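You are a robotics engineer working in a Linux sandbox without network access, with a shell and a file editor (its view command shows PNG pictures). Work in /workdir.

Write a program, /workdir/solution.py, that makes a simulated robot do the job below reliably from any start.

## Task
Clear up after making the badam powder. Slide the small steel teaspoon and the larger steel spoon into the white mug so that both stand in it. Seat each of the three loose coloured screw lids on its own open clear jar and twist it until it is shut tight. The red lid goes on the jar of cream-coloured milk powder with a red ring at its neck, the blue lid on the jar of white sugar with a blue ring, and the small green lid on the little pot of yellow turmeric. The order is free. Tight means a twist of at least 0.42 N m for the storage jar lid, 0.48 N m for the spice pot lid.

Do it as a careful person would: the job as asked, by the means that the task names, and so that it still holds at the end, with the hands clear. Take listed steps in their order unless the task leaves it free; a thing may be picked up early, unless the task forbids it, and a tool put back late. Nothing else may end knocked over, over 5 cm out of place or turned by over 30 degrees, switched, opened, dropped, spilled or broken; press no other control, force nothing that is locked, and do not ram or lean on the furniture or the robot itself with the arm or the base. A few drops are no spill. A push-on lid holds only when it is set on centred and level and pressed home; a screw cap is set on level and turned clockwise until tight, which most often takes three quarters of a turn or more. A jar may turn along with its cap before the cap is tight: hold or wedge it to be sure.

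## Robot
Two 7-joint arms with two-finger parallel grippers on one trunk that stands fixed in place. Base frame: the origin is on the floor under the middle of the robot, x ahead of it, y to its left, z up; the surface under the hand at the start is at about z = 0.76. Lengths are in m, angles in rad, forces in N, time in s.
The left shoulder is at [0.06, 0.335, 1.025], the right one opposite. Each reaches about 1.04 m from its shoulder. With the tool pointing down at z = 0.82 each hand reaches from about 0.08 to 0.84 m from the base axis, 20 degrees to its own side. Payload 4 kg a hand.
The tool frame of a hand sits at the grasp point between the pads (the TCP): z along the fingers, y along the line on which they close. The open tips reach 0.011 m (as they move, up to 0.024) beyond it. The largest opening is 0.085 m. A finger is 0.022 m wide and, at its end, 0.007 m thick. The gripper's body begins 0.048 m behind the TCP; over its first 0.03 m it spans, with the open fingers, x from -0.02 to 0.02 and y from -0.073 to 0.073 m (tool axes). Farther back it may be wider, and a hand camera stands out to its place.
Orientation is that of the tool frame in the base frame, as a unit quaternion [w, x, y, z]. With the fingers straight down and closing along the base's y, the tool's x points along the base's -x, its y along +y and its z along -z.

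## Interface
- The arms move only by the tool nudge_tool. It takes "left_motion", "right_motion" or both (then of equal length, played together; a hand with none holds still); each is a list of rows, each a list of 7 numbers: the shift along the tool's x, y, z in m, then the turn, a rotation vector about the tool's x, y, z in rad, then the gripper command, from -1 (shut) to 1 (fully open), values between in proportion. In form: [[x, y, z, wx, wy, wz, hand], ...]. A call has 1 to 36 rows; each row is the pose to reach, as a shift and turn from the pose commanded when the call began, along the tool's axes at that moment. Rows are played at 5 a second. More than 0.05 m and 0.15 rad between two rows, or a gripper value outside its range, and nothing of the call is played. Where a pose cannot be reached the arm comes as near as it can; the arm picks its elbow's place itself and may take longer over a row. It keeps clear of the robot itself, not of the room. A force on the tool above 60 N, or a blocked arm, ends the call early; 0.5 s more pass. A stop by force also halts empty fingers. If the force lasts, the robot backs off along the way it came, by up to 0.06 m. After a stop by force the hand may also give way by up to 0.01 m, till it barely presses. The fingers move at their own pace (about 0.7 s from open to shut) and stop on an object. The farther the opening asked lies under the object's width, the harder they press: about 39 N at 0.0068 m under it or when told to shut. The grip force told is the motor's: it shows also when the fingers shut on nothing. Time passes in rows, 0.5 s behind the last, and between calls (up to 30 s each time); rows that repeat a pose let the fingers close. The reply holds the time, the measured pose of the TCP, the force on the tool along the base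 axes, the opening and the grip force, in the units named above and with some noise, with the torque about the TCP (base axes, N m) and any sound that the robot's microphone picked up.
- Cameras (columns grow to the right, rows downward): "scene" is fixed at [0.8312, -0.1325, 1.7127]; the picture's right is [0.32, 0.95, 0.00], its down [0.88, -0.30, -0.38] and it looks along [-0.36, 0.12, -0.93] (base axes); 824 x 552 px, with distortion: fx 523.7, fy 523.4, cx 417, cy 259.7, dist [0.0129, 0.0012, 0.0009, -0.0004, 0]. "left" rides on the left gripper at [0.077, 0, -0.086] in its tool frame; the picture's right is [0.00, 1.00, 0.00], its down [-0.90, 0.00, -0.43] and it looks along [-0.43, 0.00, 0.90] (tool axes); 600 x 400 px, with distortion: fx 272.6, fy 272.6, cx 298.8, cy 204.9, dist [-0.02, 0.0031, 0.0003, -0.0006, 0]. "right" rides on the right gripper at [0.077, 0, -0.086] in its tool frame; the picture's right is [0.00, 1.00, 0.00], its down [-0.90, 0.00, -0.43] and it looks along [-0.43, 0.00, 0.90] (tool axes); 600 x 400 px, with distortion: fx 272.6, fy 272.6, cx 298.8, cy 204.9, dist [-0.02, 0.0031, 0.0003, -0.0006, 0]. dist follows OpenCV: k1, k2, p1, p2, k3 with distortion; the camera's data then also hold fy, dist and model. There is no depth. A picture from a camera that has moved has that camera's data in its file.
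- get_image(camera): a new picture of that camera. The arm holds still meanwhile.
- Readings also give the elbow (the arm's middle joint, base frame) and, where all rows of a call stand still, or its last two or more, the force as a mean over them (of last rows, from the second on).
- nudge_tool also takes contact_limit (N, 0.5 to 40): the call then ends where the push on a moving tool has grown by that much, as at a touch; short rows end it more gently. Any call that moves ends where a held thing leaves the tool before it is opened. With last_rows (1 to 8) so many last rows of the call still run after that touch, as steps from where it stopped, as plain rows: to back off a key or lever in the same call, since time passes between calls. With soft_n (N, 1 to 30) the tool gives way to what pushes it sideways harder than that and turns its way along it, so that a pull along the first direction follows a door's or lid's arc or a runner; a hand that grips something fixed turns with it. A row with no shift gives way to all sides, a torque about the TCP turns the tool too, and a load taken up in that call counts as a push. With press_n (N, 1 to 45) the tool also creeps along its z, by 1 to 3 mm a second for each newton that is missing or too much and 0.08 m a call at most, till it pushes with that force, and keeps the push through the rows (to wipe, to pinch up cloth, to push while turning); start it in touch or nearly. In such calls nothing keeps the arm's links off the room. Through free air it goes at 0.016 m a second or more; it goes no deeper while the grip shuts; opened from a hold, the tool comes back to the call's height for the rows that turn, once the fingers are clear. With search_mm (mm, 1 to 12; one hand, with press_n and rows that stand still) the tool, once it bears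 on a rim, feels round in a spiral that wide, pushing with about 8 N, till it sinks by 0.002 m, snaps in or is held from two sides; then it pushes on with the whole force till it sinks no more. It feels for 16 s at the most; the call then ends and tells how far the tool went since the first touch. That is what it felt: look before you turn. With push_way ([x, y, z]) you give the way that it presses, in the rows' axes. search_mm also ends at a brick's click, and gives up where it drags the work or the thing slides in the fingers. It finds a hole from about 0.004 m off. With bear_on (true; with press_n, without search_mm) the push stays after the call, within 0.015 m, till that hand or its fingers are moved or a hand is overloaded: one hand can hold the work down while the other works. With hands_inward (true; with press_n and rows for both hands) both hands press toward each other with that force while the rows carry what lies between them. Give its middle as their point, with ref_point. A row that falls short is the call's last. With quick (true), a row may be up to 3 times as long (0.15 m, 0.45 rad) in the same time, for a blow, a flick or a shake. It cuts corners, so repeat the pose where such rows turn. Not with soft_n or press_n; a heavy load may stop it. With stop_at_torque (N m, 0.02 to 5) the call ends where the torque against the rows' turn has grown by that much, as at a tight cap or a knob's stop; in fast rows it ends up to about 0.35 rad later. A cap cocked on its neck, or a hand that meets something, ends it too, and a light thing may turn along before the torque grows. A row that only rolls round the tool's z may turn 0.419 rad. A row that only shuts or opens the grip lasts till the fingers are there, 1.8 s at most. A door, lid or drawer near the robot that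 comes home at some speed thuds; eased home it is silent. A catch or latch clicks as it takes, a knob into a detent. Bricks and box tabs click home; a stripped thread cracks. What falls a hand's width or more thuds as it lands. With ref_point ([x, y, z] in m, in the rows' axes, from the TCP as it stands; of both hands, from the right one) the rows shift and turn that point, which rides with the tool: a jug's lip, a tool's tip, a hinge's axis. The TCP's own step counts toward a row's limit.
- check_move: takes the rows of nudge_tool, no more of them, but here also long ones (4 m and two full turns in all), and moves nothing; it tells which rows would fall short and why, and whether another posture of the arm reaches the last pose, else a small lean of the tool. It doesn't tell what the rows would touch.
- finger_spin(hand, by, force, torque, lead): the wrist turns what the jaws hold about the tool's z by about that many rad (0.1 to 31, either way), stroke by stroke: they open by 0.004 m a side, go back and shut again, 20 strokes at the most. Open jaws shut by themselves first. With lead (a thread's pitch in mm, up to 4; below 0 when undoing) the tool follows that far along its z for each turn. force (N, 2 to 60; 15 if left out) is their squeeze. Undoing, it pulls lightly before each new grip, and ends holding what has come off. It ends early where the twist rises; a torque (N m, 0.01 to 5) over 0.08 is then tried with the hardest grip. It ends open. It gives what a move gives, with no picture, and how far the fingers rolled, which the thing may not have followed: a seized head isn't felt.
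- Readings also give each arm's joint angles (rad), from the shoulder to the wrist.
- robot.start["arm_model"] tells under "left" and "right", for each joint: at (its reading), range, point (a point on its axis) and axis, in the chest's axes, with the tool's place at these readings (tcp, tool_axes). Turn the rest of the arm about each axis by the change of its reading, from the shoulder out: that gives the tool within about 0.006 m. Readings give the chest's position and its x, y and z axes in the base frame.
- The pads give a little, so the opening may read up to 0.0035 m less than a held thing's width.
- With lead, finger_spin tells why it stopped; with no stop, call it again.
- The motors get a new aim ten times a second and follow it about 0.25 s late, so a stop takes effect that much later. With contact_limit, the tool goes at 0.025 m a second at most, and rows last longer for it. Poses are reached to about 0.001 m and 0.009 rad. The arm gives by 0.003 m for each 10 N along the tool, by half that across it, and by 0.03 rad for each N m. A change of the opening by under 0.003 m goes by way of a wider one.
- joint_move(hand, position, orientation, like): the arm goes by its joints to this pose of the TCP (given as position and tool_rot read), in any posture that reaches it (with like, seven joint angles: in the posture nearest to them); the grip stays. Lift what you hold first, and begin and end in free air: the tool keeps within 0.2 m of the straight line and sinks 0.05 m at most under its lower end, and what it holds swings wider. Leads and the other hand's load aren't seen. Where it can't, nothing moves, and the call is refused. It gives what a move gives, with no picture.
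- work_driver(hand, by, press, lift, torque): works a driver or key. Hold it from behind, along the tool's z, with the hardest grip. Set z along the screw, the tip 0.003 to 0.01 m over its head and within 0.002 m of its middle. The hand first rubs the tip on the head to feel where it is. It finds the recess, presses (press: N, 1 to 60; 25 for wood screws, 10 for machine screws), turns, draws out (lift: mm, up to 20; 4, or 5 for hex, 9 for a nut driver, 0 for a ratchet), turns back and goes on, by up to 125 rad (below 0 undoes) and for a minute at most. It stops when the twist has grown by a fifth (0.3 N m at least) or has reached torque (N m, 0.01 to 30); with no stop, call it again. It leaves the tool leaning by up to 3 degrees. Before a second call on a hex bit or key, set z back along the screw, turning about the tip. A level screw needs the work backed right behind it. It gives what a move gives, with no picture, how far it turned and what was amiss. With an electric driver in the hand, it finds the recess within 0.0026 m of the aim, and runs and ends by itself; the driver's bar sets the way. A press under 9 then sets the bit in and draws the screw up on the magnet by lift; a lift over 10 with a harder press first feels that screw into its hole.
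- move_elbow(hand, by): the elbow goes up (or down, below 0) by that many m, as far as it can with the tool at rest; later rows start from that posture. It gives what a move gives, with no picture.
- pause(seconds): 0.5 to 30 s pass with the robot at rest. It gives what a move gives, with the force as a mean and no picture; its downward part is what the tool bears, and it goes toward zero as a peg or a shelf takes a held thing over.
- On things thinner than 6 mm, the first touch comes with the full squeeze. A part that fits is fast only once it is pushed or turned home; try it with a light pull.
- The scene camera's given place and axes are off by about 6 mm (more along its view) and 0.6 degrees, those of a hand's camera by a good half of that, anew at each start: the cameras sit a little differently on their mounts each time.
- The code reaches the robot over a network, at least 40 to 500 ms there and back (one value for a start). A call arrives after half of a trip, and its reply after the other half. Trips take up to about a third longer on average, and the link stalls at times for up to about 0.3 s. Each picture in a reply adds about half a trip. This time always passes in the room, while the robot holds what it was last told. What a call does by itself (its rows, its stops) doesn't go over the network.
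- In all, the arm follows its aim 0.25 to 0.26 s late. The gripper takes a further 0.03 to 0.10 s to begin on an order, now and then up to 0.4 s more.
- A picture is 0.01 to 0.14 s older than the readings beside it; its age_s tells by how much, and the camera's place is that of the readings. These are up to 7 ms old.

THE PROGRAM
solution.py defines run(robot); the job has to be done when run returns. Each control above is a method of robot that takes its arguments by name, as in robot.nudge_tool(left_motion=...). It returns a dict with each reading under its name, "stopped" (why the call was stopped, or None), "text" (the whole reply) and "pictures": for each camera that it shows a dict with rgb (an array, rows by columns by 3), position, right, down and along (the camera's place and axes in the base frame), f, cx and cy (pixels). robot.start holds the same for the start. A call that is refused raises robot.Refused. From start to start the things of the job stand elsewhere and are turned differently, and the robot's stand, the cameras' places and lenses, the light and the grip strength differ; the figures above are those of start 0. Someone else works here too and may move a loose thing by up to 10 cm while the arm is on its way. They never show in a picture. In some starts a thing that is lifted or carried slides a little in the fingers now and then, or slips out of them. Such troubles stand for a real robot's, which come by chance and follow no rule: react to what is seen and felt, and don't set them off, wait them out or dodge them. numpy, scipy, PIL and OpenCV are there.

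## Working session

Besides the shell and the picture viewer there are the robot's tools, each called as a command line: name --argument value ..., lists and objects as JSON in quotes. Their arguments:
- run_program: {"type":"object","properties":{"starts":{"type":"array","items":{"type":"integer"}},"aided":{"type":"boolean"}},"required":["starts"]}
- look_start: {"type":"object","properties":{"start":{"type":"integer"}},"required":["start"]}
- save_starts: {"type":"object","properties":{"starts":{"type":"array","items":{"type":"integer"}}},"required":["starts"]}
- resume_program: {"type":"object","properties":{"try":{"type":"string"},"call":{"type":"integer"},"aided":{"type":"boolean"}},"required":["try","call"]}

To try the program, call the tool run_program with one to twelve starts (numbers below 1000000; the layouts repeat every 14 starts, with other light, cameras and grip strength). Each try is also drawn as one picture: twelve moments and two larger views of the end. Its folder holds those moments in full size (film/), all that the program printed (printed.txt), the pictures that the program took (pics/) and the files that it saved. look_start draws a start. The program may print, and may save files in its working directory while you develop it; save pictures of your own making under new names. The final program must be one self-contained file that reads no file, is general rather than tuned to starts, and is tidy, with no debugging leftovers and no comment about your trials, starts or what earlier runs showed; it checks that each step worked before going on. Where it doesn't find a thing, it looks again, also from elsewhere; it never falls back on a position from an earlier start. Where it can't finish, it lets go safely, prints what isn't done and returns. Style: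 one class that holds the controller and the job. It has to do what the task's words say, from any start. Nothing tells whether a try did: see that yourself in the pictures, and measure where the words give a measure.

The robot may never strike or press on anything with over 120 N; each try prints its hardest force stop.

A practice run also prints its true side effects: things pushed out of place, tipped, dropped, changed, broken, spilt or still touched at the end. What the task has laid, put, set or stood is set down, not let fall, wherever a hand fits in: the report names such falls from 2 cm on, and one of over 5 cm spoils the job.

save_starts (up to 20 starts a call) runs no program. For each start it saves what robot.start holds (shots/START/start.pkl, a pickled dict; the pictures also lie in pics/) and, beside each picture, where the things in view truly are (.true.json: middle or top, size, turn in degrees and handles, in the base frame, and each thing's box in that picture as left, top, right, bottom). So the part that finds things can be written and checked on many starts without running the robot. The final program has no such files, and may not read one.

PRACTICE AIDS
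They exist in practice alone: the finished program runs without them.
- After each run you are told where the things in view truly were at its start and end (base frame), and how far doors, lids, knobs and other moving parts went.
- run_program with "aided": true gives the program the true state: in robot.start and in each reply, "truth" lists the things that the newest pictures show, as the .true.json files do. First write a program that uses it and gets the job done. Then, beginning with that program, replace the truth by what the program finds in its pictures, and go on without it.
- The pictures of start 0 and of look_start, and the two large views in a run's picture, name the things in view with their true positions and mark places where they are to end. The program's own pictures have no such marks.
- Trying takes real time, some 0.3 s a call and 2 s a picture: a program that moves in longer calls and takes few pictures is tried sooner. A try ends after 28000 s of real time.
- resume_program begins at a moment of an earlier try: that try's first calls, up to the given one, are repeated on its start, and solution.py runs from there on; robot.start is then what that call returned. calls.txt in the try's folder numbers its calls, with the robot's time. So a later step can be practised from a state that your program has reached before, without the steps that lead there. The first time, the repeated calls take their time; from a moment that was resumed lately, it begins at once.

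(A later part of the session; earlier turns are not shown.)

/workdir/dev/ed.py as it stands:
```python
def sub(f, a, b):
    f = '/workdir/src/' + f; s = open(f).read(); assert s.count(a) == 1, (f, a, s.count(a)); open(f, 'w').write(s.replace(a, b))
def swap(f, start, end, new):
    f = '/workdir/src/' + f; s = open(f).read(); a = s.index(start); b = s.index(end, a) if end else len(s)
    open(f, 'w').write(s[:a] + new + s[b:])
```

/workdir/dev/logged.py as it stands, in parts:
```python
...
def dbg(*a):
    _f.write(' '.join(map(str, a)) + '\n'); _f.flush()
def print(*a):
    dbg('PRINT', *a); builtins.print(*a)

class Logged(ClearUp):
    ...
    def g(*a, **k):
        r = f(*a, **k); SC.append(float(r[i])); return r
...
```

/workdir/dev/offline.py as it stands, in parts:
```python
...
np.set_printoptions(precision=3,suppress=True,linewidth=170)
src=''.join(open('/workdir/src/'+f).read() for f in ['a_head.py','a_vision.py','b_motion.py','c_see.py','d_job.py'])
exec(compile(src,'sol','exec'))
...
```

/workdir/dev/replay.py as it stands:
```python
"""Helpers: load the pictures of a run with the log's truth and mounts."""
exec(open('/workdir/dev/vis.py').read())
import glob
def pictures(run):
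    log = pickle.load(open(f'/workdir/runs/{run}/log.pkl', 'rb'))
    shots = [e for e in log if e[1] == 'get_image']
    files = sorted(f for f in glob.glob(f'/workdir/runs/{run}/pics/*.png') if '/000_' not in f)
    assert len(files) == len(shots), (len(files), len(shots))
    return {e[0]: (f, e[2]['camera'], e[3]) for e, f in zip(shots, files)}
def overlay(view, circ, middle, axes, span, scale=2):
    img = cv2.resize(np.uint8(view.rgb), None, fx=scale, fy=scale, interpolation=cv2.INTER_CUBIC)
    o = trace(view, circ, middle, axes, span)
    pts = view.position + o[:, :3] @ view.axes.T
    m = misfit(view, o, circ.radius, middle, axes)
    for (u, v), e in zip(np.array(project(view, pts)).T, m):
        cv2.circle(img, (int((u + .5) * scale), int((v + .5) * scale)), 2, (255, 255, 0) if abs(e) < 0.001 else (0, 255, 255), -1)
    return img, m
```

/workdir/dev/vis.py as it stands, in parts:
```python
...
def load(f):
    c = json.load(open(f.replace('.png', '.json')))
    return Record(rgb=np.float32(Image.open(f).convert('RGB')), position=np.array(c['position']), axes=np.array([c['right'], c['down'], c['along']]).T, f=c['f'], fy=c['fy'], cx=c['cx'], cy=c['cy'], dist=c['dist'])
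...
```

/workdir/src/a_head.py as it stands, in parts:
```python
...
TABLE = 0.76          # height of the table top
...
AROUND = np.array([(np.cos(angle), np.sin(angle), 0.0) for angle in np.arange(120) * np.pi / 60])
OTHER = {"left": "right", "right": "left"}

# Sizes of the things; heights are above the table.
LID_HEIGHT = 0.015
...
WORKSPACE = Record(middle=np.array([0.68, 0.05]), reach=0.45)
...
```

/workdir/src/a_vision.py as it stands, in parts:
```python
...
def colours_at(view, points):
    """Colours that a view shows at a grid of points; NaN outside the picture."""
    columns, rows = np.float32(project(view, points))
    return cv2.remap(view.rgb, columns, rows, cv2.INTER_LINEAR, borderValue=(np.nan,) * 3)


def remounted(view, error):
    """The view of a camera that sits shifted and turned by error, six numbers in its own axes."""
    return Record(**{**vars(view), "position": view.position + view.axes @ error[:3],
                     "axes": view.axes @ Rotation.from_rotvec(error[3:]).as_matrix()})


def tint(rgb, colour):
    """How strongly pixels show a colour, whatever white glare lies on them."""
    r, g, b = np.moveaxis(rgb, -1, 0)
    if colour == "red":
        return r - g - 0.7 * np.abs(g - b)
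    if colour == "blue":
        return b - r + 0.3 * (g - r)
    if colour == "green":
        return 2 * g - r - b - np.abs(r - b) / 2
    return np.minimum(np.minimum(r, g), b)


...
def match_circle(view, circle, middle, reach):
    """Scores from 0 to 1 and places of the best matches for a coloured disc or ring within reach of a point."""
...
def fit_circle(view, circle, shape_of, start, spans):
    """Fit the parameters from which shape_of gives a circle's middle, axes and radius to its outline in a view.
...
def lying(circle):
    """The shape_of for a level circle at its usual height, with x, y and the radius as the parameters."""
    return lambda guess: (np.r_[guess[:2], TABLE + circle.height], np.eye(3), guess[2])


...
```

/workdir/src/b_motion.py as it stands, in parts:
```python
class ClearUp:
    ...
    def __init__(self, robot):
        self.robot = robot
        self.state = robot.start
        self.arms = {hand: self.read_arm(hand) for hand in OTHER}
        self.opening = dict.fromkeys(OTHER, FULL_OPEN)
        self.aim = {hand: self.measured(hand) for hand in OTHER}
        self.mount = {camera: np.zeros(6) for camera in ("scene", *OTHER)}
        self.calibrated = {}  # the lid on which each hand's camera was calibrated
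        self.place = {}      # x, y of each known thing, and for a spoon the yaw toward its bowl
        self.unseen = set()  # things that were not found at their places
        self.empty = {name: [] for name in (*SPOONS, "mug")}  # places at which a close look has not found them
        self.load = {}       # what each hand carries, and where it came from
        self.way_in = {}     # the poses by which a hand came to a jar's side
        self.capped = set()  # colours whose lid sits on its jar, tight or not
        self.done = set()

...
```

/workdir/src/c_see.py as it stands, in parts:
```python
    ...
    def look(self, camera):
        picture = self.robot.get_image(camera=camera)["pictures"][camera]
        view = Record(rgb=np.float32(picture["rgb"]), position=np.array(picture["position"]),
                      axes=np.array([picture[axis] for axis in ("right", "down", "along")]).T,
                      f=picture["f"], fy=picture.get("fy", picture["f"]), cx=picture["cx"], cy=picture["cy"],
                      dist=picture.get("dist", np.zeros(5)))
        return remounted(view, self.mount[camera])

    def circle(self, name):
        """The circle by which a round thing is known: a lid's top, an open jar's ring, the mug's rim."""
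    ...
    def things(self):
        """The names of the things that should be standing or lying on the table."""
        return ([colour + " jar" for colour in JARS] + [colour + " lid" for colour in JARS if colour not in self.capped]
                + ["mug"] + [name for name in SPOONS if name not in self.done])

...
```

```bash
cd /workdir && python3 dev/summ.py 026 | cut -c1-200; for r in 121 125; do grep -B3 -A1 "blue jar is not" runs/026_start$r/dbg.txt | sed 's/F=.*o=/o=/' | cut -c1-220 | head -14; done
```

```text
===== 026_start113 cpu 46.922392367
  red    maxT [0.49, 0.52, 0.56] rel 99 jarturn 3 lid [0.722, 0.054, 0.879] t0
  blue   maxT [0.49, 0.53, 0.59] rel 135 jarturn 5 lid [0.729, 0.254, 0.879] t0
    PRINT Setback: the spoon has turned in the fingers or left them.
  green  maxT [0.51, 0.62, 0.64] rel 264 jarturn -11 lid [0.688, -0.109, 0.844] t0
===== 026_start114 cpu 35.431218979
  red    maxT [0.41, 0.51, 0.57] rel 103 jarturn -3 lid [0.618, -0.045, 0.879] t0
  blue   maxT [0.5, 0.55, 0.59] rel 98 jarturn 2 lid [0.628, 0.147, 0.879] t0
  green  maxT [0.53, 0.61, 0.69] rel 24 jarturn -2 lid [0.68, -0.213, 0.844] t0
===== 026_start115 cpu 36.021593085
  red    maxT [0.51, 0.54, 0.62] rel 100 jarturn -8 lid [0.616, 0.007, 0.879] t0
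  blue   maxT [0.53, 0.6, 0.63] rel 101 jarturn 2 lid [0.63, 0.2, 0.879] t0
  green  maxT [0.42, 0.61, 0.65] rel 63 jarturn -2 lid [0.59, -0.143, 0.844] t0
===== 026_start118 cpu 34.480524291
  red    maxT [0.49, 0.53, 0.59] rel 102 jarturn 2 lid [0.618, 0.008, 0.879] t0
  blue   maxT [0.58, 0.58, 0.63] rel 100 jarturn 3 lid [0.628, 0.204, 0.879] t0
  green  maxT [0.42, 0.59, 0.68] rel 209 jarturn -3 lid [0.556, -0.166, 0.844] t0
===== 026_start120 cpu 64.809834077
  red    maxT [0.47, 0.48, 0.57] rel 95 jarturn 1 lid [0.62, 0.005, 0.879] t0
  blue   maxT [0.47, 0.59, 0.63] rel 99 jarturn 4 lid [0.632, 0.204, 0.879] t0
    [168] 322.4 joint l p=[0.6785 0.2018 1.0246] y=-0.21 pi=0.78 o=0.0 g=20.9  dq=0.03 | teaspoon [0.767, 0.122, 0.767] y-53.0 t18 in[-108.   60.  256.] | mug [0.838, 0.169, 0.767] y152.0 t0 STOP stop
    PRINT Setback: the left arm stopped on its way: stopped (left hand): the held thing left the tool; the commanded pose is now the measured one.
  green  maxT [0.47, 0.62, 0.67] rel 210 jarturn -2 lid [0.562, -0.168, 0.844] t0
    PRINT Setback: no way was found to handle the teaspoon.
    PRINT Setback: no way was found to handle the teaspoon.
    PRINT Setback: no way was found to handle the teaspoon.
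    PRINT Setback: no way was found to handle the teaspoon.
    PRINT Setback: no way was found to handle the teaspoon.
    PRINT Setback: no way was found to handle the teaspoon.
    PRINT Not done: the teaspoon is not in the mug.
===== 026_start121 cpu 75.233458995
  red    maxT [0.5, 0.54, 0.56] rel 103 jarturn -3 lid [0.666, -0.044, 0.879] t0
    PRINT Setback: the blue jar is not to be seen where it was.
  green  maxT [0.45, 0.46, 0.69] rel 137 jarturn -8 lid [0.726, -0.22, 0.844] t0
    PRINT Setback: the blue jar is not to be seen where it was.
    PRINT Setback: the blue jar is not to be seen where it was.
    PRINT Setback: the blue jar is not to be seen where it was.
    PRINT Setback: the blue jar is not to be seen where it was.
    PRINT Setback: the blue jar is not to be seen where it was.
    PRINT Setback: the blue jar is not to be seen where it was.
    PRINT Not done: the blue lid is not tight.
===== 026_start122 cpu 35.267881447
  red    maxT [0.54, 0.54, 0.64] rel 96 jarturn 1 lid [0.67, 0.052, 0.879] t0
  blue   maxT [0.53, 0.53, 0.59] rel 99 jarturn 3 lid [0.679, 0.252, 0.879] t0
  green  maxT [0.04, 0.39, 0.63] rel 271 jarturn -1 lid [0.729, -0.137, 0.844] t0
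===== 026_start123 cpu 39.359539808
  red    maxT [0.51, 0.52, 0.58] rel 102 jarturn 2 lid [0.617, 0.007, 0.879] t0
  blue   maxT [0.49, 0.55, 0.62] rel 98 jarturn -13 lid [0.629, 0.201, 0.879] t0
  green  maxT [0.46, 0.59, 0.61] rel 69 jarturn -3 lid [0.682, -0.177, 0.844] t0
===== 026_start124 cpu 37.095987724
  red    maxT [0.47, 0.53, 0.54] rel 67 jarturn 1 lid [0.725, 0.052, 0.879] t0
  blue   maxT [0.51, 0.58, 0.61] rel 99 jarturn 4 lid [0.726, 0.253, 0.879] t0
  green  maxT [0.53, 0.54, 0.6] rel 299 jarturn -1 lid [0.788, -0.143, 0.844] t0
===== 026_start125 cpu 60.992731777
  red    maxT [0.47, 0.55, 0.6] rel 103 jarturn -3 lid [0.668, -0.045, 0.879] t0
    PRINT Setback: the blue jar is not to be seen where it was.
  green  maxT [0.41, 0.58, 0.72] rel 141 jarturn -5 lid [0.749, -0.226, 0.844] t0
    PRINT Setback: the blue jar is not to be seen where it was.
    PRINT Setback: the blue jar is not to be seen where it was.
    PRINT Setback: the blue jar is not to be seen where it was.
    PRINT Setback: the blue jar is not to be seen where it was.
    PRINT Setback: the blue jar is not to be seen where it was.
    PRINT Setback: the blue jar is not to be seen where it was.
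    PRINT Not done: the blue lid is not tight.
===== 026_start126 cpu 142.416306905
  red    maxT [0.46, 0.54, 0.6] rel 98 jarturn -1 lid [0.669, 0.005, 0.879] t0
  blue   maxT [0.55, 0.55, 0.63] rel 100 jarturn 3 lid [0.681, 0.201, 0.879] t0
    PRINT Setback: the teaspoon has turned in the fingers or left them.
    [224] 501.2 nudge l p=[0.5298 0.1275 0.7843] y=0.23 pi=-0.00 o=0.0115 g=5.5  | spoon [0.484, 0.118, 0.769] y-168.0 t2 | mug [0.878, 0.071, 0.767] y170.0 t0 STOP stopped in row 1 (left hand): the h
    PRINT Setback: the left hand stopped short: stopped in row 1 (left hand): the held thing left the tool; the commanded pose is now the measured one.
  green  maxT [0.41, 0.62, 0.69] rel 219 jarturn -3 lid [0.648, -0.175, 0.844] t0
    PRINT Setback: the teaspoon has turned in the fingers or left them.
    [310] 687.7 nudge l p=[0.5518 0.0478 0.94  ] y=1.69 pi=-0.00 o=0.0003 g=0.0  | teaspoon [0.584, -0.037, 0.767] y-57.0 t5 in[-88.  21. 173.] | mug [0.878, 0.071, 0.767] y170.0 t0 STOP stopped in ro
    [331] 734.4 nudge l p=[0.5302 0.1273 0.954 ] y=0.23 pi=0.01 o=0.0 g=31.1  | spoon [0.494, 0.121, 0.769] y-164.0 t0 in[-38.  -3. 185.] | mug [0.878, 0.071, 0.767] y170.0 t0 STOP stopped in row 8 (l
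    PRINT Setback: the left hand stopped short: stopped in row 8 (left hand): the held thing left the tool; the commanded pose is now the measured one.
    [353] 778.4 nudge r p=[0.5579 0.0039 0.9556] y=2.34 pi=-0.00 o=0.0001 g=35.3  | teaspoon [0.598, -0.088, 0.767] y-17.0 t1 in[-94. -37. 188.] | mug [0.878, 0.071, 0.767] y170.0 t0 STOP stopped in r
    PRINT Setback: the right hand stopped short: stopped in row 8 (right hand): the held thing left the tool; the commanded pose is now the measured one.
    PRINT Setback: the spoon has turned in the fingers or left them.
    PRINT Setback: the teaspoon has turned in the fingers or left them.
    PRINT Setback: the mug is not to be seen where it was.
    REFUSED joint_move joint_move was refused: it found no way there; nothing moved
    [470] 1056.0 nudge l p=[0.8993 0.0588 0.9813] y=-0.31 pi=1.27 o=0.0 g=35.4 {'contact_limit': 2} | teaspoon [0.893, 0.077, 0.828] y172.0 t117 in[-150.  -16.   35.] | mug [0.878, 0.071, 0.767] y170.
    PRINT Setback: the left hand stopped short: stopped in row 2 (left hand): the held thing left the tool; the commanded pose is now the measured one.
    PRINT Setback: the mug is not to be seen where it was.
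    PRINT Setback: the teaspoon is not to be seen where it was.
    PRINT Setback: the teaspoon is not to be seen where it was.
    PRINT Not done: the teaspoon is not in the mug.
===== 026_start127 cpu 36.326500969
  red    maxT [0.56, 0.58, 0.63] rel 99 jarturn -1 lid [0.718, 0.051, 0.879] t0
  blue   maxT [0.53, 0.57, 0.58] rel 136 jarturn 3 lid [0.728, 0.253, 0.879] t0
  green  maxT [0.54, 0.55, 0.67] rel 265 jarturn -9 lid [0.692, -0.11, 0.844] t0
[105] 221.2 nudge l p=[0.6439 0.0847 0.9231] y=1.06 pi=-0.00 o=0.0805 g=21.9  | blue lid [0.644, 0.085, 0.915] y-90.0 t0 in[ 0. -0.  8.] | blue jar [0.68, 0.15, 0.821] y-90.0 t0
[106] picture left
     spot blue jar 0.13 err NONE scores [0.23]
PRINT Setback: the blue jar is not to be seen where it was.
[107] 222.4 nudge l p=[0.6439 0.0847 0.9232] y=1.06 pi=-0.00 o=0.0805 g=22.0  | blue lid [0.644, 0.085, 0.915] y-90.0 t0 in[ 0. -0.  8.] | blue jar [0.68, 0.15, 0.821] y-90.0 t0
--
[241] 501.2 nudge l p=[0.6434 0.0867 0.92  ] y=1.05 pi=0.01 o=0.0804 g=21.9  | blue lid [0.643, 0.086, 0.914] y-91.0 t0 in[-1.  0.  6.] | blue jar [0.68, 0.15, 0.821] y-90.0 t0
[242] picture left
     spot blue jar 0.13 err NONE scores [0.26]
PRINT Setback: the blue jar is not to be seen where it was.
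[243] 502.4 nudge l p=[0.6434 0.0867 0.92  ] y=1.05 pi=0.01 o=0.0804 g=21.6  | blue lid [0.643, 0.086, 0.914] y-91.0 t0 in[-1.  0.  6.] | blue jar [0.68, 0.15, 0.821] y-90.0 t0
--
[262] 547.4 nudge l p=[0.6419 0.0862 0.9203] y=1.06 pi=0.00 o=0.0798 g=21.7  | blue lid [0.642, 0.086, 0.914] y-91.0 t0 in[-0.  0.  6.] | blue jar [0.68, 0.15, 0.821] y-90.0 t0
[263] picture left
[104] 212.3 nudge l p=[0.6445 0.0878 0.925 ] y=1.06 pi=-0.00 o=0.0804 g=37.3  | blue lid [0.645, 0.088, 0.917] y-91.0 t0 in[0. 0. 8.] | blue jar [0.68, 0.15, 0.821] y-90.0 t0
[105] picture left
     spot blue jar 0.13 err NONE scores [0.42]
PRINT Setback: the blue jar is not to be seen where it was.
[106] 213.4 nudge l p=[0.6444 0.0879 0.9249] y=1.06 pi=-0.00 o=0.0804 g=37.5  | blue lid [0.644, 0.088, 0.917] y-91.0 t0 in[-0. -0.  8.] | blue jar [0.68, 0.15, 0.821] y-90.0 t0
--
[235] 477.3 nudge l p=[0.6414 0.0855 0.9222] y=1.06 pi=0.00 o=0.0801 g=37.3  | blue lid [0.641, 0.085, 0.916] y-92.0 t0 in[-1. -0.  6.] | blue jar [0.68, 0.15, 0.821] y-90.0 t0
[236] picture left
     spot blue jar 0.13 err NONE scores [0.43]
PRINT Setback: the blue jar is not to be seen where it was.
[237] 478.4 nudge l p=[0.6415 0.0855 0.9222] y=1.06 pi=0.00 o=0.0801 g=37.7  | blue lid [0.641, 0.085, 0.916] y-92.0 t0 in[-1. -0.  6.] | blue jar [0.68, 0.15, 0.821] y-90.0 t0
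--
[255] 521.2 nudge l p=[0.6449 0.0876 0.9232] y=1.05 pi=0.00 o=0.0799 g=37.5  | blue lid [0.645, 0.088, 0.917] y-92.0 t0 in[ 0. -0.  6.] | blue jar [0.68, 0.15, 0.821] y-90.0 t0
[256] picture left
```

```bash
cd /workdir/dev && cat picof.py; python3 picof.py 026_start121:106 026_start125:105 026_start121:3 026_start125:3; grep -h "spot blue jar" ../runs/026_start12[15]/dbg.txt | head -20
```

```text
import sys, glob, re
def picof(run, n):
    calls = [int(m.group(1)) for l in open(f'/workdir/runs/{run}/dbg.txt') for m in [re.match(r'\[(\d+)\] picture', l)] if m]
    pics = sorted(p for p in glob.glob(f'/workdir/runs/{run}/pics/*.png') if '/000_' not in p)
    return pics[calls.index(n)]
if __name__ == '__main__':
    from mont import mont
    a = sys.argv[1:]
    mont('/tmp/m.png', [picof(x.split(':')[0], int(x.split(':')[1])) for x in a], 2, 1.0)
     spot blue jar 0.45 err [-14.2   1.9] scores [0.83 1.  ]
     spot blue jar 0.04 err [-0.9 -0.6] scores [0.92 1.  ]
     spot blue jar 0.13 err [-0.9 -0.5] scores [0.78 1.  ]
     spot blue jar 0.13 err NONE scores [0.23]
     spot blue jar 0.45 err [-0.9 -0.6] scores [0.93 1.  ]
     spot blue jar 0.13 err [-0.9 -0.6] scores [0.78 1.  ]
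     spot blue jar 0.13 err [-0.9 -0.5] scores [0.78 1.  ]
     spot blue jar 0.13 err [-0.9 -0.6] scores [0.78 1.  ]
     spot blue jar 0.13 err NONE scores [0.26]
     spot blue jar 0.45 err [-0.9 -0.5] scores [0.93 1.  ]
     spot blue jar 0.13 err NONE scores [0.21]
     spot blue jar 0.45 err [-0.9 -0.6] scores [0.93 1.  ]
     spot blue jar 0.13 err NONE scores [0.28]
     spot blue jar 0.45 err [-0.9 -0.5] scores [0.93 1.  ]
     spot blue jar 0.13 err NONE scores [0.2]
     spot blue jar 0.45 err [-0.9 -0.6] scores [0.93 1.  ]
     spot blue jar 0.13 err NONE scores [0.26]
     spot blue jar 0.45 err [-0.9 -0.5] scores [0.93 1.  ]
     spot blue jar 0.13 err NONE scores [0.26]
     spot blue jar 0.45 err [-0.9 -0.5] scores [0.93 1.  ]
```

View /tmp/m.png

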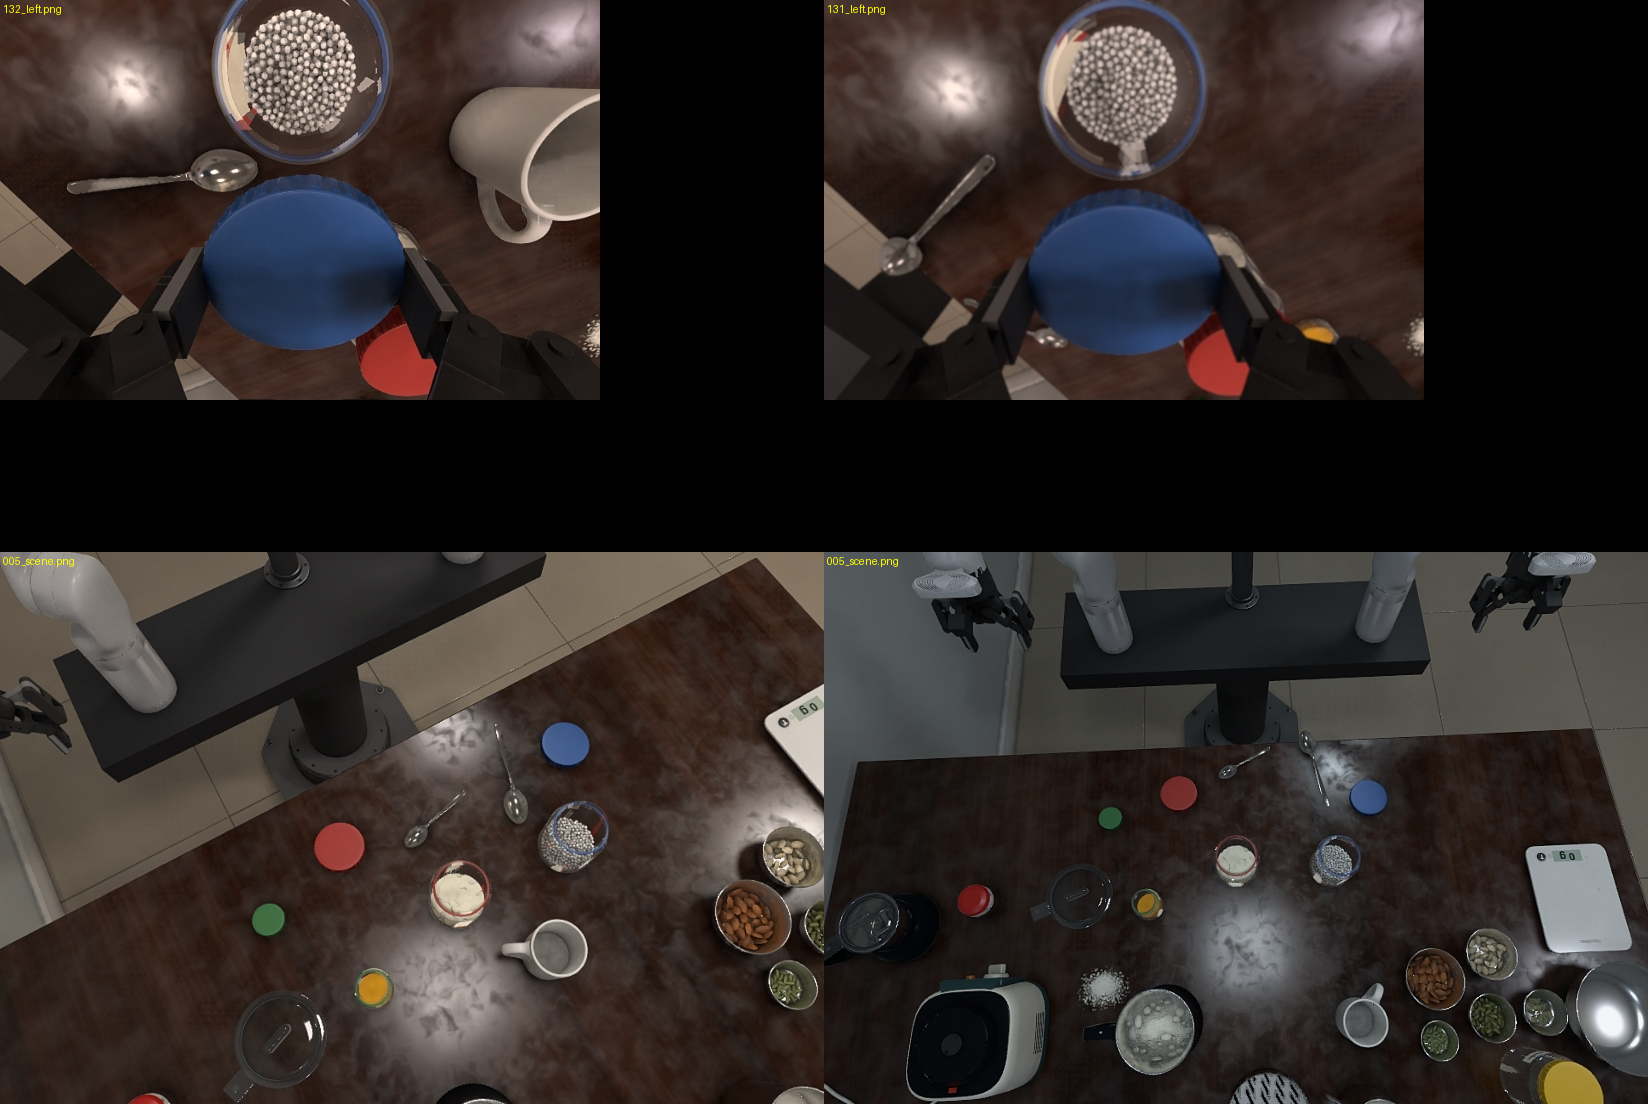

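```bash
cd /workdir/dev && cat > ringdata.py <<'E'
"""Collect every picture in which a jar was looked for by its ring, and the lids too."""
exec(open('/workdir/dev/replay.py').read())
import re
cases=[]
for run in sorted(glob.glob('/workdir/runs/02[2356]*')):
    run=run.split('/')[-1]; P=pictures(run); txt=open(f'/workdir/runs/{run}/dbg.txt').read()
    for n,name,res in re.findall(r'\[(\d+)\] picture (?:left|right)\n +spot (\w+ (?:jar|lid)) 0.13 err (.*)',txt):
        f,cam,e=P[int(n)]; colour=name.split()[0]
        if name not in e['true']: continue
        cases.append(dict(run=run,n=int(n),f=f,cam=cam,mount=e['mount'],name=name,capped=colour in e['capped'],true=np.array(e['true'][name]['centre'][:2]),res=res))
    for n in [n for n in P if P[n][1]=='scene'][:1]:
        f,cam,e=P[n]; m=P[[n for n in P if P[n][1]=='scene'][2]][2]['mount']
        for name in e['true']:
            if name.endswith(('jar','lid')): cases.append(dict(run=run,n=n,f=f,cam=cam,mount=m,name=name,capped=False,true=np.array(e['true'][name]['centre'][:2]),res=''))
pickle.dump(cases,open('/tmp/circ.pkl','wb')); print(len(cases))
import collections
S=collections.defaultdict(list)
for c in cases:
    if c['res']: S[c['name'],c['capped']].append((float(re.search(r'scores \[([\d.]+)',c['res']).group(1)),c['run'],c['n']))
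for k,v in S.items(): v.sort(); print(k,len(v),np.percentile([x[0] for x in v],[0,5,25,50,100]),[x for x in v if x[1][-3:] not in('121','125')][:4])
for c in cases:
    if (c['run'],c['n']) in (('026_start121',106),('026_start125',105)) or (c['run']=='026_start127' and c['name']=='blue jar' and not c['capped'] and c['cam']!='scene'):
        v=remounted(load(c['f']),c['mount']); r=np.arange(0.033,0.046,0.0005)
        col=colours_at(v,np.r_[c['true'],TABLE+0.107]+r[:,None,None]*AROUND)
        print(c['run']); print(np.c_[r*1000,np.nanmedian(col,1),np.nanmedian(tint(col,'blue'),1)].round(1).T)
        print('gripper',v.rgb[370:,20:150].reshape(-1,3).mean(0),v.rgb[370:,450:580].reshape(-1,3).mean(0),'top',v.rgb[v.rgb.min(2)>np.percentile(v.rgb.min(2),98)].mean(0))
E
python3 ringdata.py
```

```text
1737
('blue lid', False) 360 [0.89 1.   1.   1.   1.  ] [(0.95, '025_start112', 12), (0.97, '022_start11', 12), (0.97, '022_start5', 15), (0.98, '022_start1', 12)]
('red lid', False) 338 [0.95 1.   1.   1.   1.  ] [(0.95, '025_start117', 27), (0.98, '025_start110', 33), (0.98, '026_start124', 33), (0.99, '023_start110', 33)]
('red jar', False) 52 [0.51   0.5455 0.59   0.63   0.8   ] [(0.51, '025_start108', 40), (0.54, '022_start10', 40), (0.54, '025_start116', 40), (0.55, '023_start102', 54)]
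('red jar', True) 116 [0.95 0.98 1.   1.   1.  ] [(0.95, '022_start12', 87), (0.96, '022_start12', 105), (0.97, '022_start8', 63), (0.97, '023_start110', 81)]
('blue jar', False) 197 [0.   0.   0.   0.01 0.76] [(0.0, '023_start104', 127), (0.0, '023_start104', 129), (0.0, '023_start104', 131), (0.0, '023_start104', 175)]
('blue jar', True) 110 [0.98 0.99 1.   1.   1.  ] [(0.98, '022_start11', 130), (0.98, '022_start13', 71), (0.98, '023_start102', 150), (0.98, '026_start127', 138)]
('green lid', False) 98 [0.84 1.   1.   1.   1.  ] [(0.84, '023_start110', 256), (0.93, '023_start110', 254), (1.0, '022_start1', 222), (1.0, '022_start1', 224)]
('green jar', False) 54 [0.64 0.93 0.97 1.   1.  ] [(0.64, '023_start110', 303), (0.78, '023_start110', 295), (0.93, '023_start110', 271), (0.93, '023_start110', 279)]
('green jar', True) 124 [0.91   0.9615 0.99   1.     1.    ] [(0.91, '022_start1', 256), (0.93, '026_start127', 261), (0.94, '022_start10', 244), (0.96, '022_start12', 312)]
026_start121
[[ 33.   33.5  34.   34.5  35.   35.5  36.   36.5  37.   37.5  38.   38.5  39.   39.5  40.   40.5  41.   41.5  42.   42.5  43.   43.5  44.   44.5  45.   45.5]
 [ 72.6  74.3  73.3  73.   71.6  71.5  72.1  71.3  72.   69.8  69.9  69.8  78.7  83.7  77.6  75.9  77.4  71.5  67.8  63.9  63.1  57.4  49.5  50.1  50.9  52.4]
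 [ 55.   56.2  54.9  54.6  54.5  54.6  56.1  56.6  62.3  70.5  71.9  74.1  82.3  84.   75.4  73.3  72.1  66.1  58.6  52.9  46.8  39.7  32.9  32.1  32.5  33.3]
 [ 49.2  49.6  48.   47.7  48.   48.6  52.5  56.5  64.1  80.7  95.2 100.1 105.  105.7  97.3  89.   84.7  69.6  57.8  49.1  40.8  34.2  26.9  26.5  26.8  27.1]
 [-28.9 -29.1 -29.1 -29.2 -29.3 -29.3 -29.4 -28.9 -26.9 -22.  -13.6  -1.1  11.5  14.8  13.2   6.3  -2.5 -14.4 -21.1 -23.7 -24.7 -26.5 -27.5 -28.2 -28.7 -28.7]]
gripper [22.4654 18.7485 16.7097] [26.0774 22.2336 20.1762] top [225.0656 204.6514 193.7012]
026_start125
[[ 33.   33.5  34.   34.5  35.   35.5  36.   36.5  37.   37.5  38.   38.5  39.   39.5  40.   40.5  41.   41.5  42.   42.5  43.   43.5  44.   44.5  45.   45.5]
 [ 69.8  72.   78.3  76.4  74.3  72.5  73.5  74.7  73.9  71.6  71.4  74.5  75.2  75.8  73.5  70.3  67.6  65.4  61.5  60.9  59.8  58.5  56.7  54.2  51.6  51.2]
 [ 52.8  54.7  60.8  59.4  58.1  56.9  65.1  66.   73.6  82.1  83.1  79.4  73.   71.2  69.   63.8  60.   54.8  51.5  50.   47.6  45.4  41.9  37.3  35.1  33.5]
 [ 47.6  48.2  55.2  53.8  52.9  60.8  63.4  76.2  90.9 107.7 115.4 100.2  92.4  88.1  84.7  76.6  67.3  58.6  52.1  47.3  44.2  41.6  36.8  32.8  30.1  28.2]
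 [-27.4 -28.  -28.6 -28.4 -26.5 -25.7 -24.5 -21.3 -16.4  -4.7   9.2  15.4  10.3  13.6  11.7   0.2  -8.1 -13.8 -18.6 -21.6 -22.4 -23.6 -24.3 -24.3 -24.9 -24.9]]
gripper [21.4049 17.9254 16.5626] [21.6946 18.0959 16.881 ] top [206.468  186.9927 179.7265]
026_start127
[[ 33.   33.5  34.   34.5  35.   35.5  36.   36.5  37.   37.5  38.   38.5  39.   39.5  40.   40.5  41.   41.5  42.   42.5  43.   43.5  44.   44.5  45.   45.5]
 [ 57.3  57.6  59.3  61.   63.   63.1  62.9  61.7  58.8  57.8  57.3  59.8  63.1  66.3  69.1  70.3  72.7  66.8  60.6  56.1  49.1  44.5  45.1  45.6  45.7  45.9]
 [ 46.3  46.6  48.   50.8  53.3  53.9  53.7  53.4  53.4  57.5  60.2  66.8  72.5  83.7  87.1  78.8  73.7  64.   56.   50.7  42.2  34.5  33.5  34.4  34.7  35.2]
 [ 41.6  42.2  43.5  46.7  49.1  50.4  51.8  53.8  59.6  66.1  73.9  88.1  97.8 112.1 114.1  98.2  80.1  65.6  54.3  47.8  39.1  31.2  29.1  30.1  30.3  32. ]
 [-17.2 -17.3 -17.5 -17.4 -17.5 -17.  -15.  -11.1  -3.4   7.5  18.6  28.6  39.1  46.8  41.2  28.6  11.4  -0.6  -6.9 -11.2 -14.3 -15.9 -17.  -16.9 -17.  -16.4]]
gripper [19.3033 19.5903 18.89  ] [18.0467 16.941  16.0623] top [195.979  198.1454 197.0479]
```

```bash
cd /workdir/dev && cat > cast.py <<'E'
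exec(open('/workdir/dev/replay.py').read())
def A(rgb):
    p=rgb[::2,::2].reshape(-1,3); p=p[p.max(1)<250]; m=p.min(1); p=p[m>=np.percentile(m,97)]
    return np.median(p/p.mean(1,keepdims=True),0)
def B(rgb):
    p=rgb[::2,::2].reshape(-1,3); p=p[(p.max(1)<250)&(p.min(1)>60)]; q=p/p.mean(1,keepdims=True); k=np.ptp(q,axis=1)<0.25; w=(p.min(1)**2)[k]
    return np.average(q[k],axis=0,weights=w)
for run in sorted(glob.glob('/workdir/runs/02[56]*'))[::2]+['/workdir/runs/026_start121','/workdir/runs/026_start125']:
    s=run.split('/')[-1]
    for cam in ('scene','left','right'):
        F=sorted(glob.glob(f'{run}/pics/*_{cam}.png'))[:40]
        X=np.array([A(np.float32(Image.open(f).convert('RGB'))) for f in F]); d=(X[:,0]-X[:,2])*100; g=(X[:,1]-1)*100
        print(s,cam[0],len(F),'r-b first %.1f'%d[0],np.percentile(d,[0,10,50,90,100]).round(1),' g %.1f'%g[0],np.percentile(g,[0,50,100]).round(1))
E
python3 cast.py
```

```text
025_start103 s 8 r-b first -2.8 [-2.8 -0.7  0.2  0.3  0.3]  g -0.2 [-0.2  0.2  0.2]
025_start103 l 20 r-b first -5.8 [-8.4 -7.7 -6.  -4.9 -1. ]  g 0.3 [-0.3  0.   1.2]
025_start103 r 22 r-b first 1.3 [-0.6  0.1  1.3  7.   9.6]  g -0.7 [-1.2 -0.5  2.1]
025_start108 s 9 r-b first 2.1 [2.1 2.7 2.8 2.9 2.9]  g 0.6 [0.6 0.6 0.6]
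025_start108 l 35 r-b first -3.5 [-4.7 -4.5 -3.2  0.7  6.1]  g 1.7 [0.  1.6 4.1]
025_start108 r 14 r-b first 0.0 [-1.8 -1.5 -0.1  4.2  5.6]  g 0.2 [0.2 0.5 1.9]
025_start112 s 10 r-b first 0.4 [0.4 2.3 2.5 3.  3. ]  g 1.4 [1.4 1.6 1.6]
025_start112 l 29 r-b first 1.9 [0.2 0.4 1.1 3.  4.4]  g 1.7 [0.9 1.3 1.9]
025_start112 r 22 r-b first -0.8 [-2.9 -2.5 -1.3  0.1  5.6]  g 1.3 [1.1 1.4 3. ]
025_start114 s 8 r-b first -2.4 [-2.4 -1.8 -1.2 -0.9 -0.9]  g 1.3 [1.1 1.3 1.3]
025_start114 l 20 r-b first 4.1 [2.2 2.3 2.8 6.1 8. ]  g 0.4 [-0.3  1.1  2. ]
025_start114 r 22 r-b first 4.7 [ 1.6  2.   4.5 10.5 11. ]  g 0.6 [-0.2  0.9  2.9]
025_start116 s 8 r-b first -15.1 [-15.1 -14.8 -14.6 -14.4 -14.4]  g 1.5 [1.5 1.6 1.6]
025_start116 l 20 r-b first -2.8 [-9.  -4.3 -2.7 -0.5  0.5]  g 2.3 [-0.4  2.2  2.4]
025_start116 r 22 r-b first 4.1 [-0.9  2.   4.1 10.6 12.5]  g 0.8 [-2.6  0.8  3.3]
025_start118 s 8 r-b first -8.6 [-8.6 -8.2 -8.  -7.9 -7.9]  g -0.6 [-0.6 -0.5 -0.5]
025_start118 l 27 r-b first -1.0 [-2.4 -2.  -0.7  0.1  0.6]  g -0.8 [-1.7 -1.2 -0.5]
025_start118 r 22 r-b first 1.6 [-4.1 -0.6  1.   4.2  8.7]  g -1.0 [-3.2 -1.4  1.1]
026_start113 s 14 r-b first -10.0 [-10.   -6.8  -6.8  -6.6  -6.4]  g 1.0 [1.  1.2 1.4]
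026_start113 l 34 r-b first -4.4 [-6.3 -5.7 -4.5 -1.7  5.2]  g 0.6 [0.  0.3 3. ]
026_start113 r 14 r-b first -2.1 [-3.3 -3.2 -2.1  1.6  1.8]  g -0.7 [-0.7 -0.1  1.4]
026_start115 s 12 r-b first 5.2 [5.2 7.8 7.8 8.  8. ]  g 0.9 [0.9 1.1 1.1]
026_start115 l 20 r-b first 2.1 [-0.2  0.4  0.9  3.5  5.6]  g 0.4 [-0.2  0.2  1.4]
026_start115 r 22 r-b first 1.2 [-0.9 -0.3  1.6  4.9  9.7]  g 1.0 [0.4 1.  3.6]
026_start120 s 23 r-b first -1.4 [-1.4  0.8  0.8  0.8  1.1]  g 0.2 [0.2 0.2 0.3]
026_start120 l 19 r-b first 4.6 [3.1 3.4 4.2 6.1 7.3]  g 0.0 [-0.7  0.   0.3]
026_start120 r 22 r-b first 6.5 [3.6 4.2 5.8 8.2 9. ]  g -0.6 [-0.9 -0.6  0.7]
026_start122 s 12 r-b first -4.4 [-4.4 -2.8 -2.7 -2.5 -2.5]  g -0.4 [-0.4 -0.4 -0.2]
026_start122 l 31 r-b first 0.3 [-1.  -0.8  0.9  8.8  9.8]  g 0.0 [-1.7 -0.5  2.1]
026_start122 r 14 r-b first -5.9 [-7.4 -7.2 -5.9 -2.8 -0.8]  g -0.7 [-0.7 -0.5  1. ]
026_start124 s 12 r-b first -4.0 [-4.8 -4.5 -4.4 -2.9 -2.6]  g 0.8 [0.7 0.7 0.9]
026_start124 l 29 r-b first -3.6 [-6.3 -5.6 -4.3  0.2  5.9]  g 0.2 [-0.7  0.   2.6]
026_start124 r 17 r-b first -0.6 [-1.7 -1.5  0.9  2.8  6.4]  g 0.0 [0.  0.9 3.1]
026_start126 s 33 r-b first -11.4 [-11.4  -7.1  -7.   -6.9  -5.9]  g -0.4 [-0.4 -0.2  0. ]
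026_start126 l 40 r-b first -2.7 [-4.2 -3.6 -1.7 -1.2 -0.9]  g 0.4 [-1.3  0.   0.5]
026_start126 r 40 r-b first -8.3 [-10.4  -9.5  -7.6  -2.3  -0.9]  g 0.0 [-0.5  0.5  2.7]
026_start121 s 18 r-b first 5.9 [5.9 8.3 8.3 8.4 8.6]  g -0.3 [-0.4 -0.4 -0.2]
026_start121 l 37 r-b first 17.4 [15.  15.7 15.8 17.2 18.1]  g -1.3 [-2.5 -2.3 -1.2]
026_start121 r 26 r-b first 4.4 [ 2.1  2.7  4.2  9.8 11.2]  g 0.8 [-0.5  0.6  3. ]
026_start125 s 18 r-b first -6.5 [-6.7 -6.7 -6.7 -6.6 -6.5]  g 0.6 [0.6 0.6 0.6]
026_start125 l 40 r-b first 14.9 [13.4 13.4 13.8 15.5 16.9]  g -1.9 [-3.  -2.5 -1.7]
026_start125 r 22 r-b first 0.7 [-1.6 -0.5  0.8  7.7  9. ]  g -0.3 [-0.7 -0.2  2.5]
```

```bash
cd /workdir/dev && cat > /tmp/e.py <<'E'
exec(open('/workdir/dev/ed.py').read())
sub('a_vision.py','''def tint(''','''def colour_cast(rgb):
    """The colour, of mean 1, in which a picture shows its whitest things."""
    pixels = np.float32(rgb[rgb.max(2) < 250]) + 1
    whitest = pixels[pixels.min(1) >= np.percentile(pixels.min(1), 97)]
    return np.median(whitest / whitest.mean(1, keepdims=True), 0)


def tint(''')
sub('b_motion.py','''        self.mount = {camera: np.zeros(6) for camera in ("scene", *OTHER)}
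''','''        self.mount = {camera: np.zeros(6) for camera in CAMERAS}
        self.cast = {camera: colour_cast(robot.start["pictures"][camera]["rgb"]) for camera in CAMERAS}
''')
sub('a_head.py','''OTHER = {"left": "right", "right": "left"}
''','''OTHER = {"left": "right", "right": "left"}
CAMERAS = ("scene", "left", "right")
''')
sub('c_see.py','''rgb=np.float32(picture["rgb"]), position''','''rgb=np.float32(picture["rgb"] / self.cast[camera]), position''')
E
python3 /tmp/e.py
cat >> replay.py <<'E'
def balanced(f, mount=np.zeros(6)):
    v = load(f); first = f.rsplit('/', 1)[0] + '/000_' + f.rsplit('_', 1)[1]
    v.rgb = np.float32(v.rgb / colour_cast(np.array(Image.open(first).convert('RGB'))))
    return remounted(v, mount)
E
cat > ringeval.py <<'E'
exec(open('/workdir/dev/replay.py').read())
import collections
from multiprocessing import Pool
if len(sys.argv)>1: exec(open(sys.argv[1]).read())
cases=[c for c in pickle.load(open('/tmp/circ.pkl','rb')) if c['name'].endswith('jar') and not c['capped'] and 'scores [0.0' not in c['res'] and 'scores [0.]' not in c['res']]
def one(c):
    v=balanced(c['f'],c['mount']); C=circle(c['name']); scene=c['cam']=='scene'
    t=(0,0,99); f=(0,None)
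    for sc,pl in match_circle(v,C,WORKSPACE.middle if scene else c['true'],0.45 if scene else 0.13):
        if sc<0.12: break
        fit,share=fit_circle(v,C,lying(C),np.r_[pl,C.radius],(0.004,0.002)); ok=share>0.4 and abs(fit[2]/C.radius-1)<0.12
        if np.linalg.norm(pl-c['true'])<0.012: t=max(t,(sc,share,np.linalg.norm(fit[:2]-c['true'])*1000))
        elif ok and sc>f[0]: f=(sc,(round(share,2),fit.round(3)))
    return (c['name'],scene),c['run'],c['n'],t,f
with Pool(2) as p: R=p.map(one,cases)
for k in sorted({r[0] for r in R}):
    X=[r for r in R if r[0]==k]; T=np.array([r[3] for r in X])
    print(k,len(X),'score',np.percentile(T[:,0],[0,3,10,50]).round(2),'share',np.percentile(T[:,1],[0,3,10,50]).round(2),'err',np.percentile(T[:,2],[50,90,100]).round(1))
    print('     low',[(r[1],r[2],np.round(r[3],2)) for r in sorted(X,key=lambda r:r[3][0])[:3]])
    print('     false',[(r[1],r[2],round(float(r[4][0]),2),r[4][1]) for r in sorted(X,key=lambda r:-r[4][0])[:2]])
E
time OMP_NUM_THREADS=1 python3 ringeval.py
```

```text
('blue jar', False) 68 score [0.56 0.57 0.62 0.66] share [0.71 0.72 0.72 0.77] err [0.7 1.2 1.4]
     low [('025_start115', 102, array([0.56, 0.72, 0.43])), ('026_start120', 101, array([0.56, 0.73, 0.4 ])), ('026_start115', 106, array([0.57, 0.71, 0.55]))]
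     false [('022_start1', 114, 0.0, None), ('022_start10', 105, 0.0, None)]
('blue jar', True) 48 score [0.73 0.8  0.82 0.89] share [0.99 1.   1.   1.  ] err [0.6 1.1 1.3]
     low [('025_start119', 3, array([0.73, 1.  , 0.49])), ('023_start111', 3, array([0.79, 1.  , 0.51])), ('025_start116', 3, array([0.8 , 0.99, 0.95]))]
     false [('022_start1', 3, 0.0, None), ('022_start10', 3, 0.0, None)]
('green jar', False) 54 score [0.6  0.86 0.94 0.98] share [0.69 1.   1.   1.  ] err [0.7 1.2 1.8]
     low [('023_start110', 303, array([0.6 , 0.69, 1.84])), ('023_start110', 295, array([0.77, 1.  , 1.21])), ('025_start117', 223, array([0.92, 1.  , 0.43]))]
     false [('022_start1', 231, 0.0, None), ('022_start10', 219, 0.0, None)]
('green jar', True) 48 score [0.64 0.72 0.83 0.9 ] share [1. 1. 1. 1.] err [0.8 1.4 1.7]
     low [('025_start118', 3, array([0.64, 1.  , 1.71])), ('026_start118', 3, array([0.67, 1.  , 1.4 ])), ('025_start119', 3, array([0.79, 1.  , 1.12]))]
     false [('022_start1', 3, 0.0, None), ('022_start10', 3, 0.0, None)]
('red jar', False) 52 score [0.47 0.51 0.53 0.61] share [0.65 0.68 0.72 0.76] err [0.6 1.3 2.1]
     low [('023_start102', 45, array([0.47, 0.72, 0.39])), ('025_start104', 40, array([0.51, 0.74, 0.43])), ('023_start102', 63, array([0.51, 0.65, 0.51]))]
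     false [('022_start1', 41, 0.0, None), ('022_start10', 40, 0.0, None)]
('red jar', True) 48 score [0.64 0.65 0.73 0.86] share [0.96 0.96 0.97 1.  ] err [0.7 1.2 1.3]
     low [('023_start108', 3, array([0.64, 0.97, 0.28])), ('025_start108', 3, array([0.64, 0.96, 0.29])), ('026_start114', 3, array([0.68, 0.97, 0.31]))]
     false [('022_start1', 3, 0.0, None), ('022_start10', 3, 0.0, None)]
real	1m1.909s
user	1m57.230s
sys	0m2.011s
```

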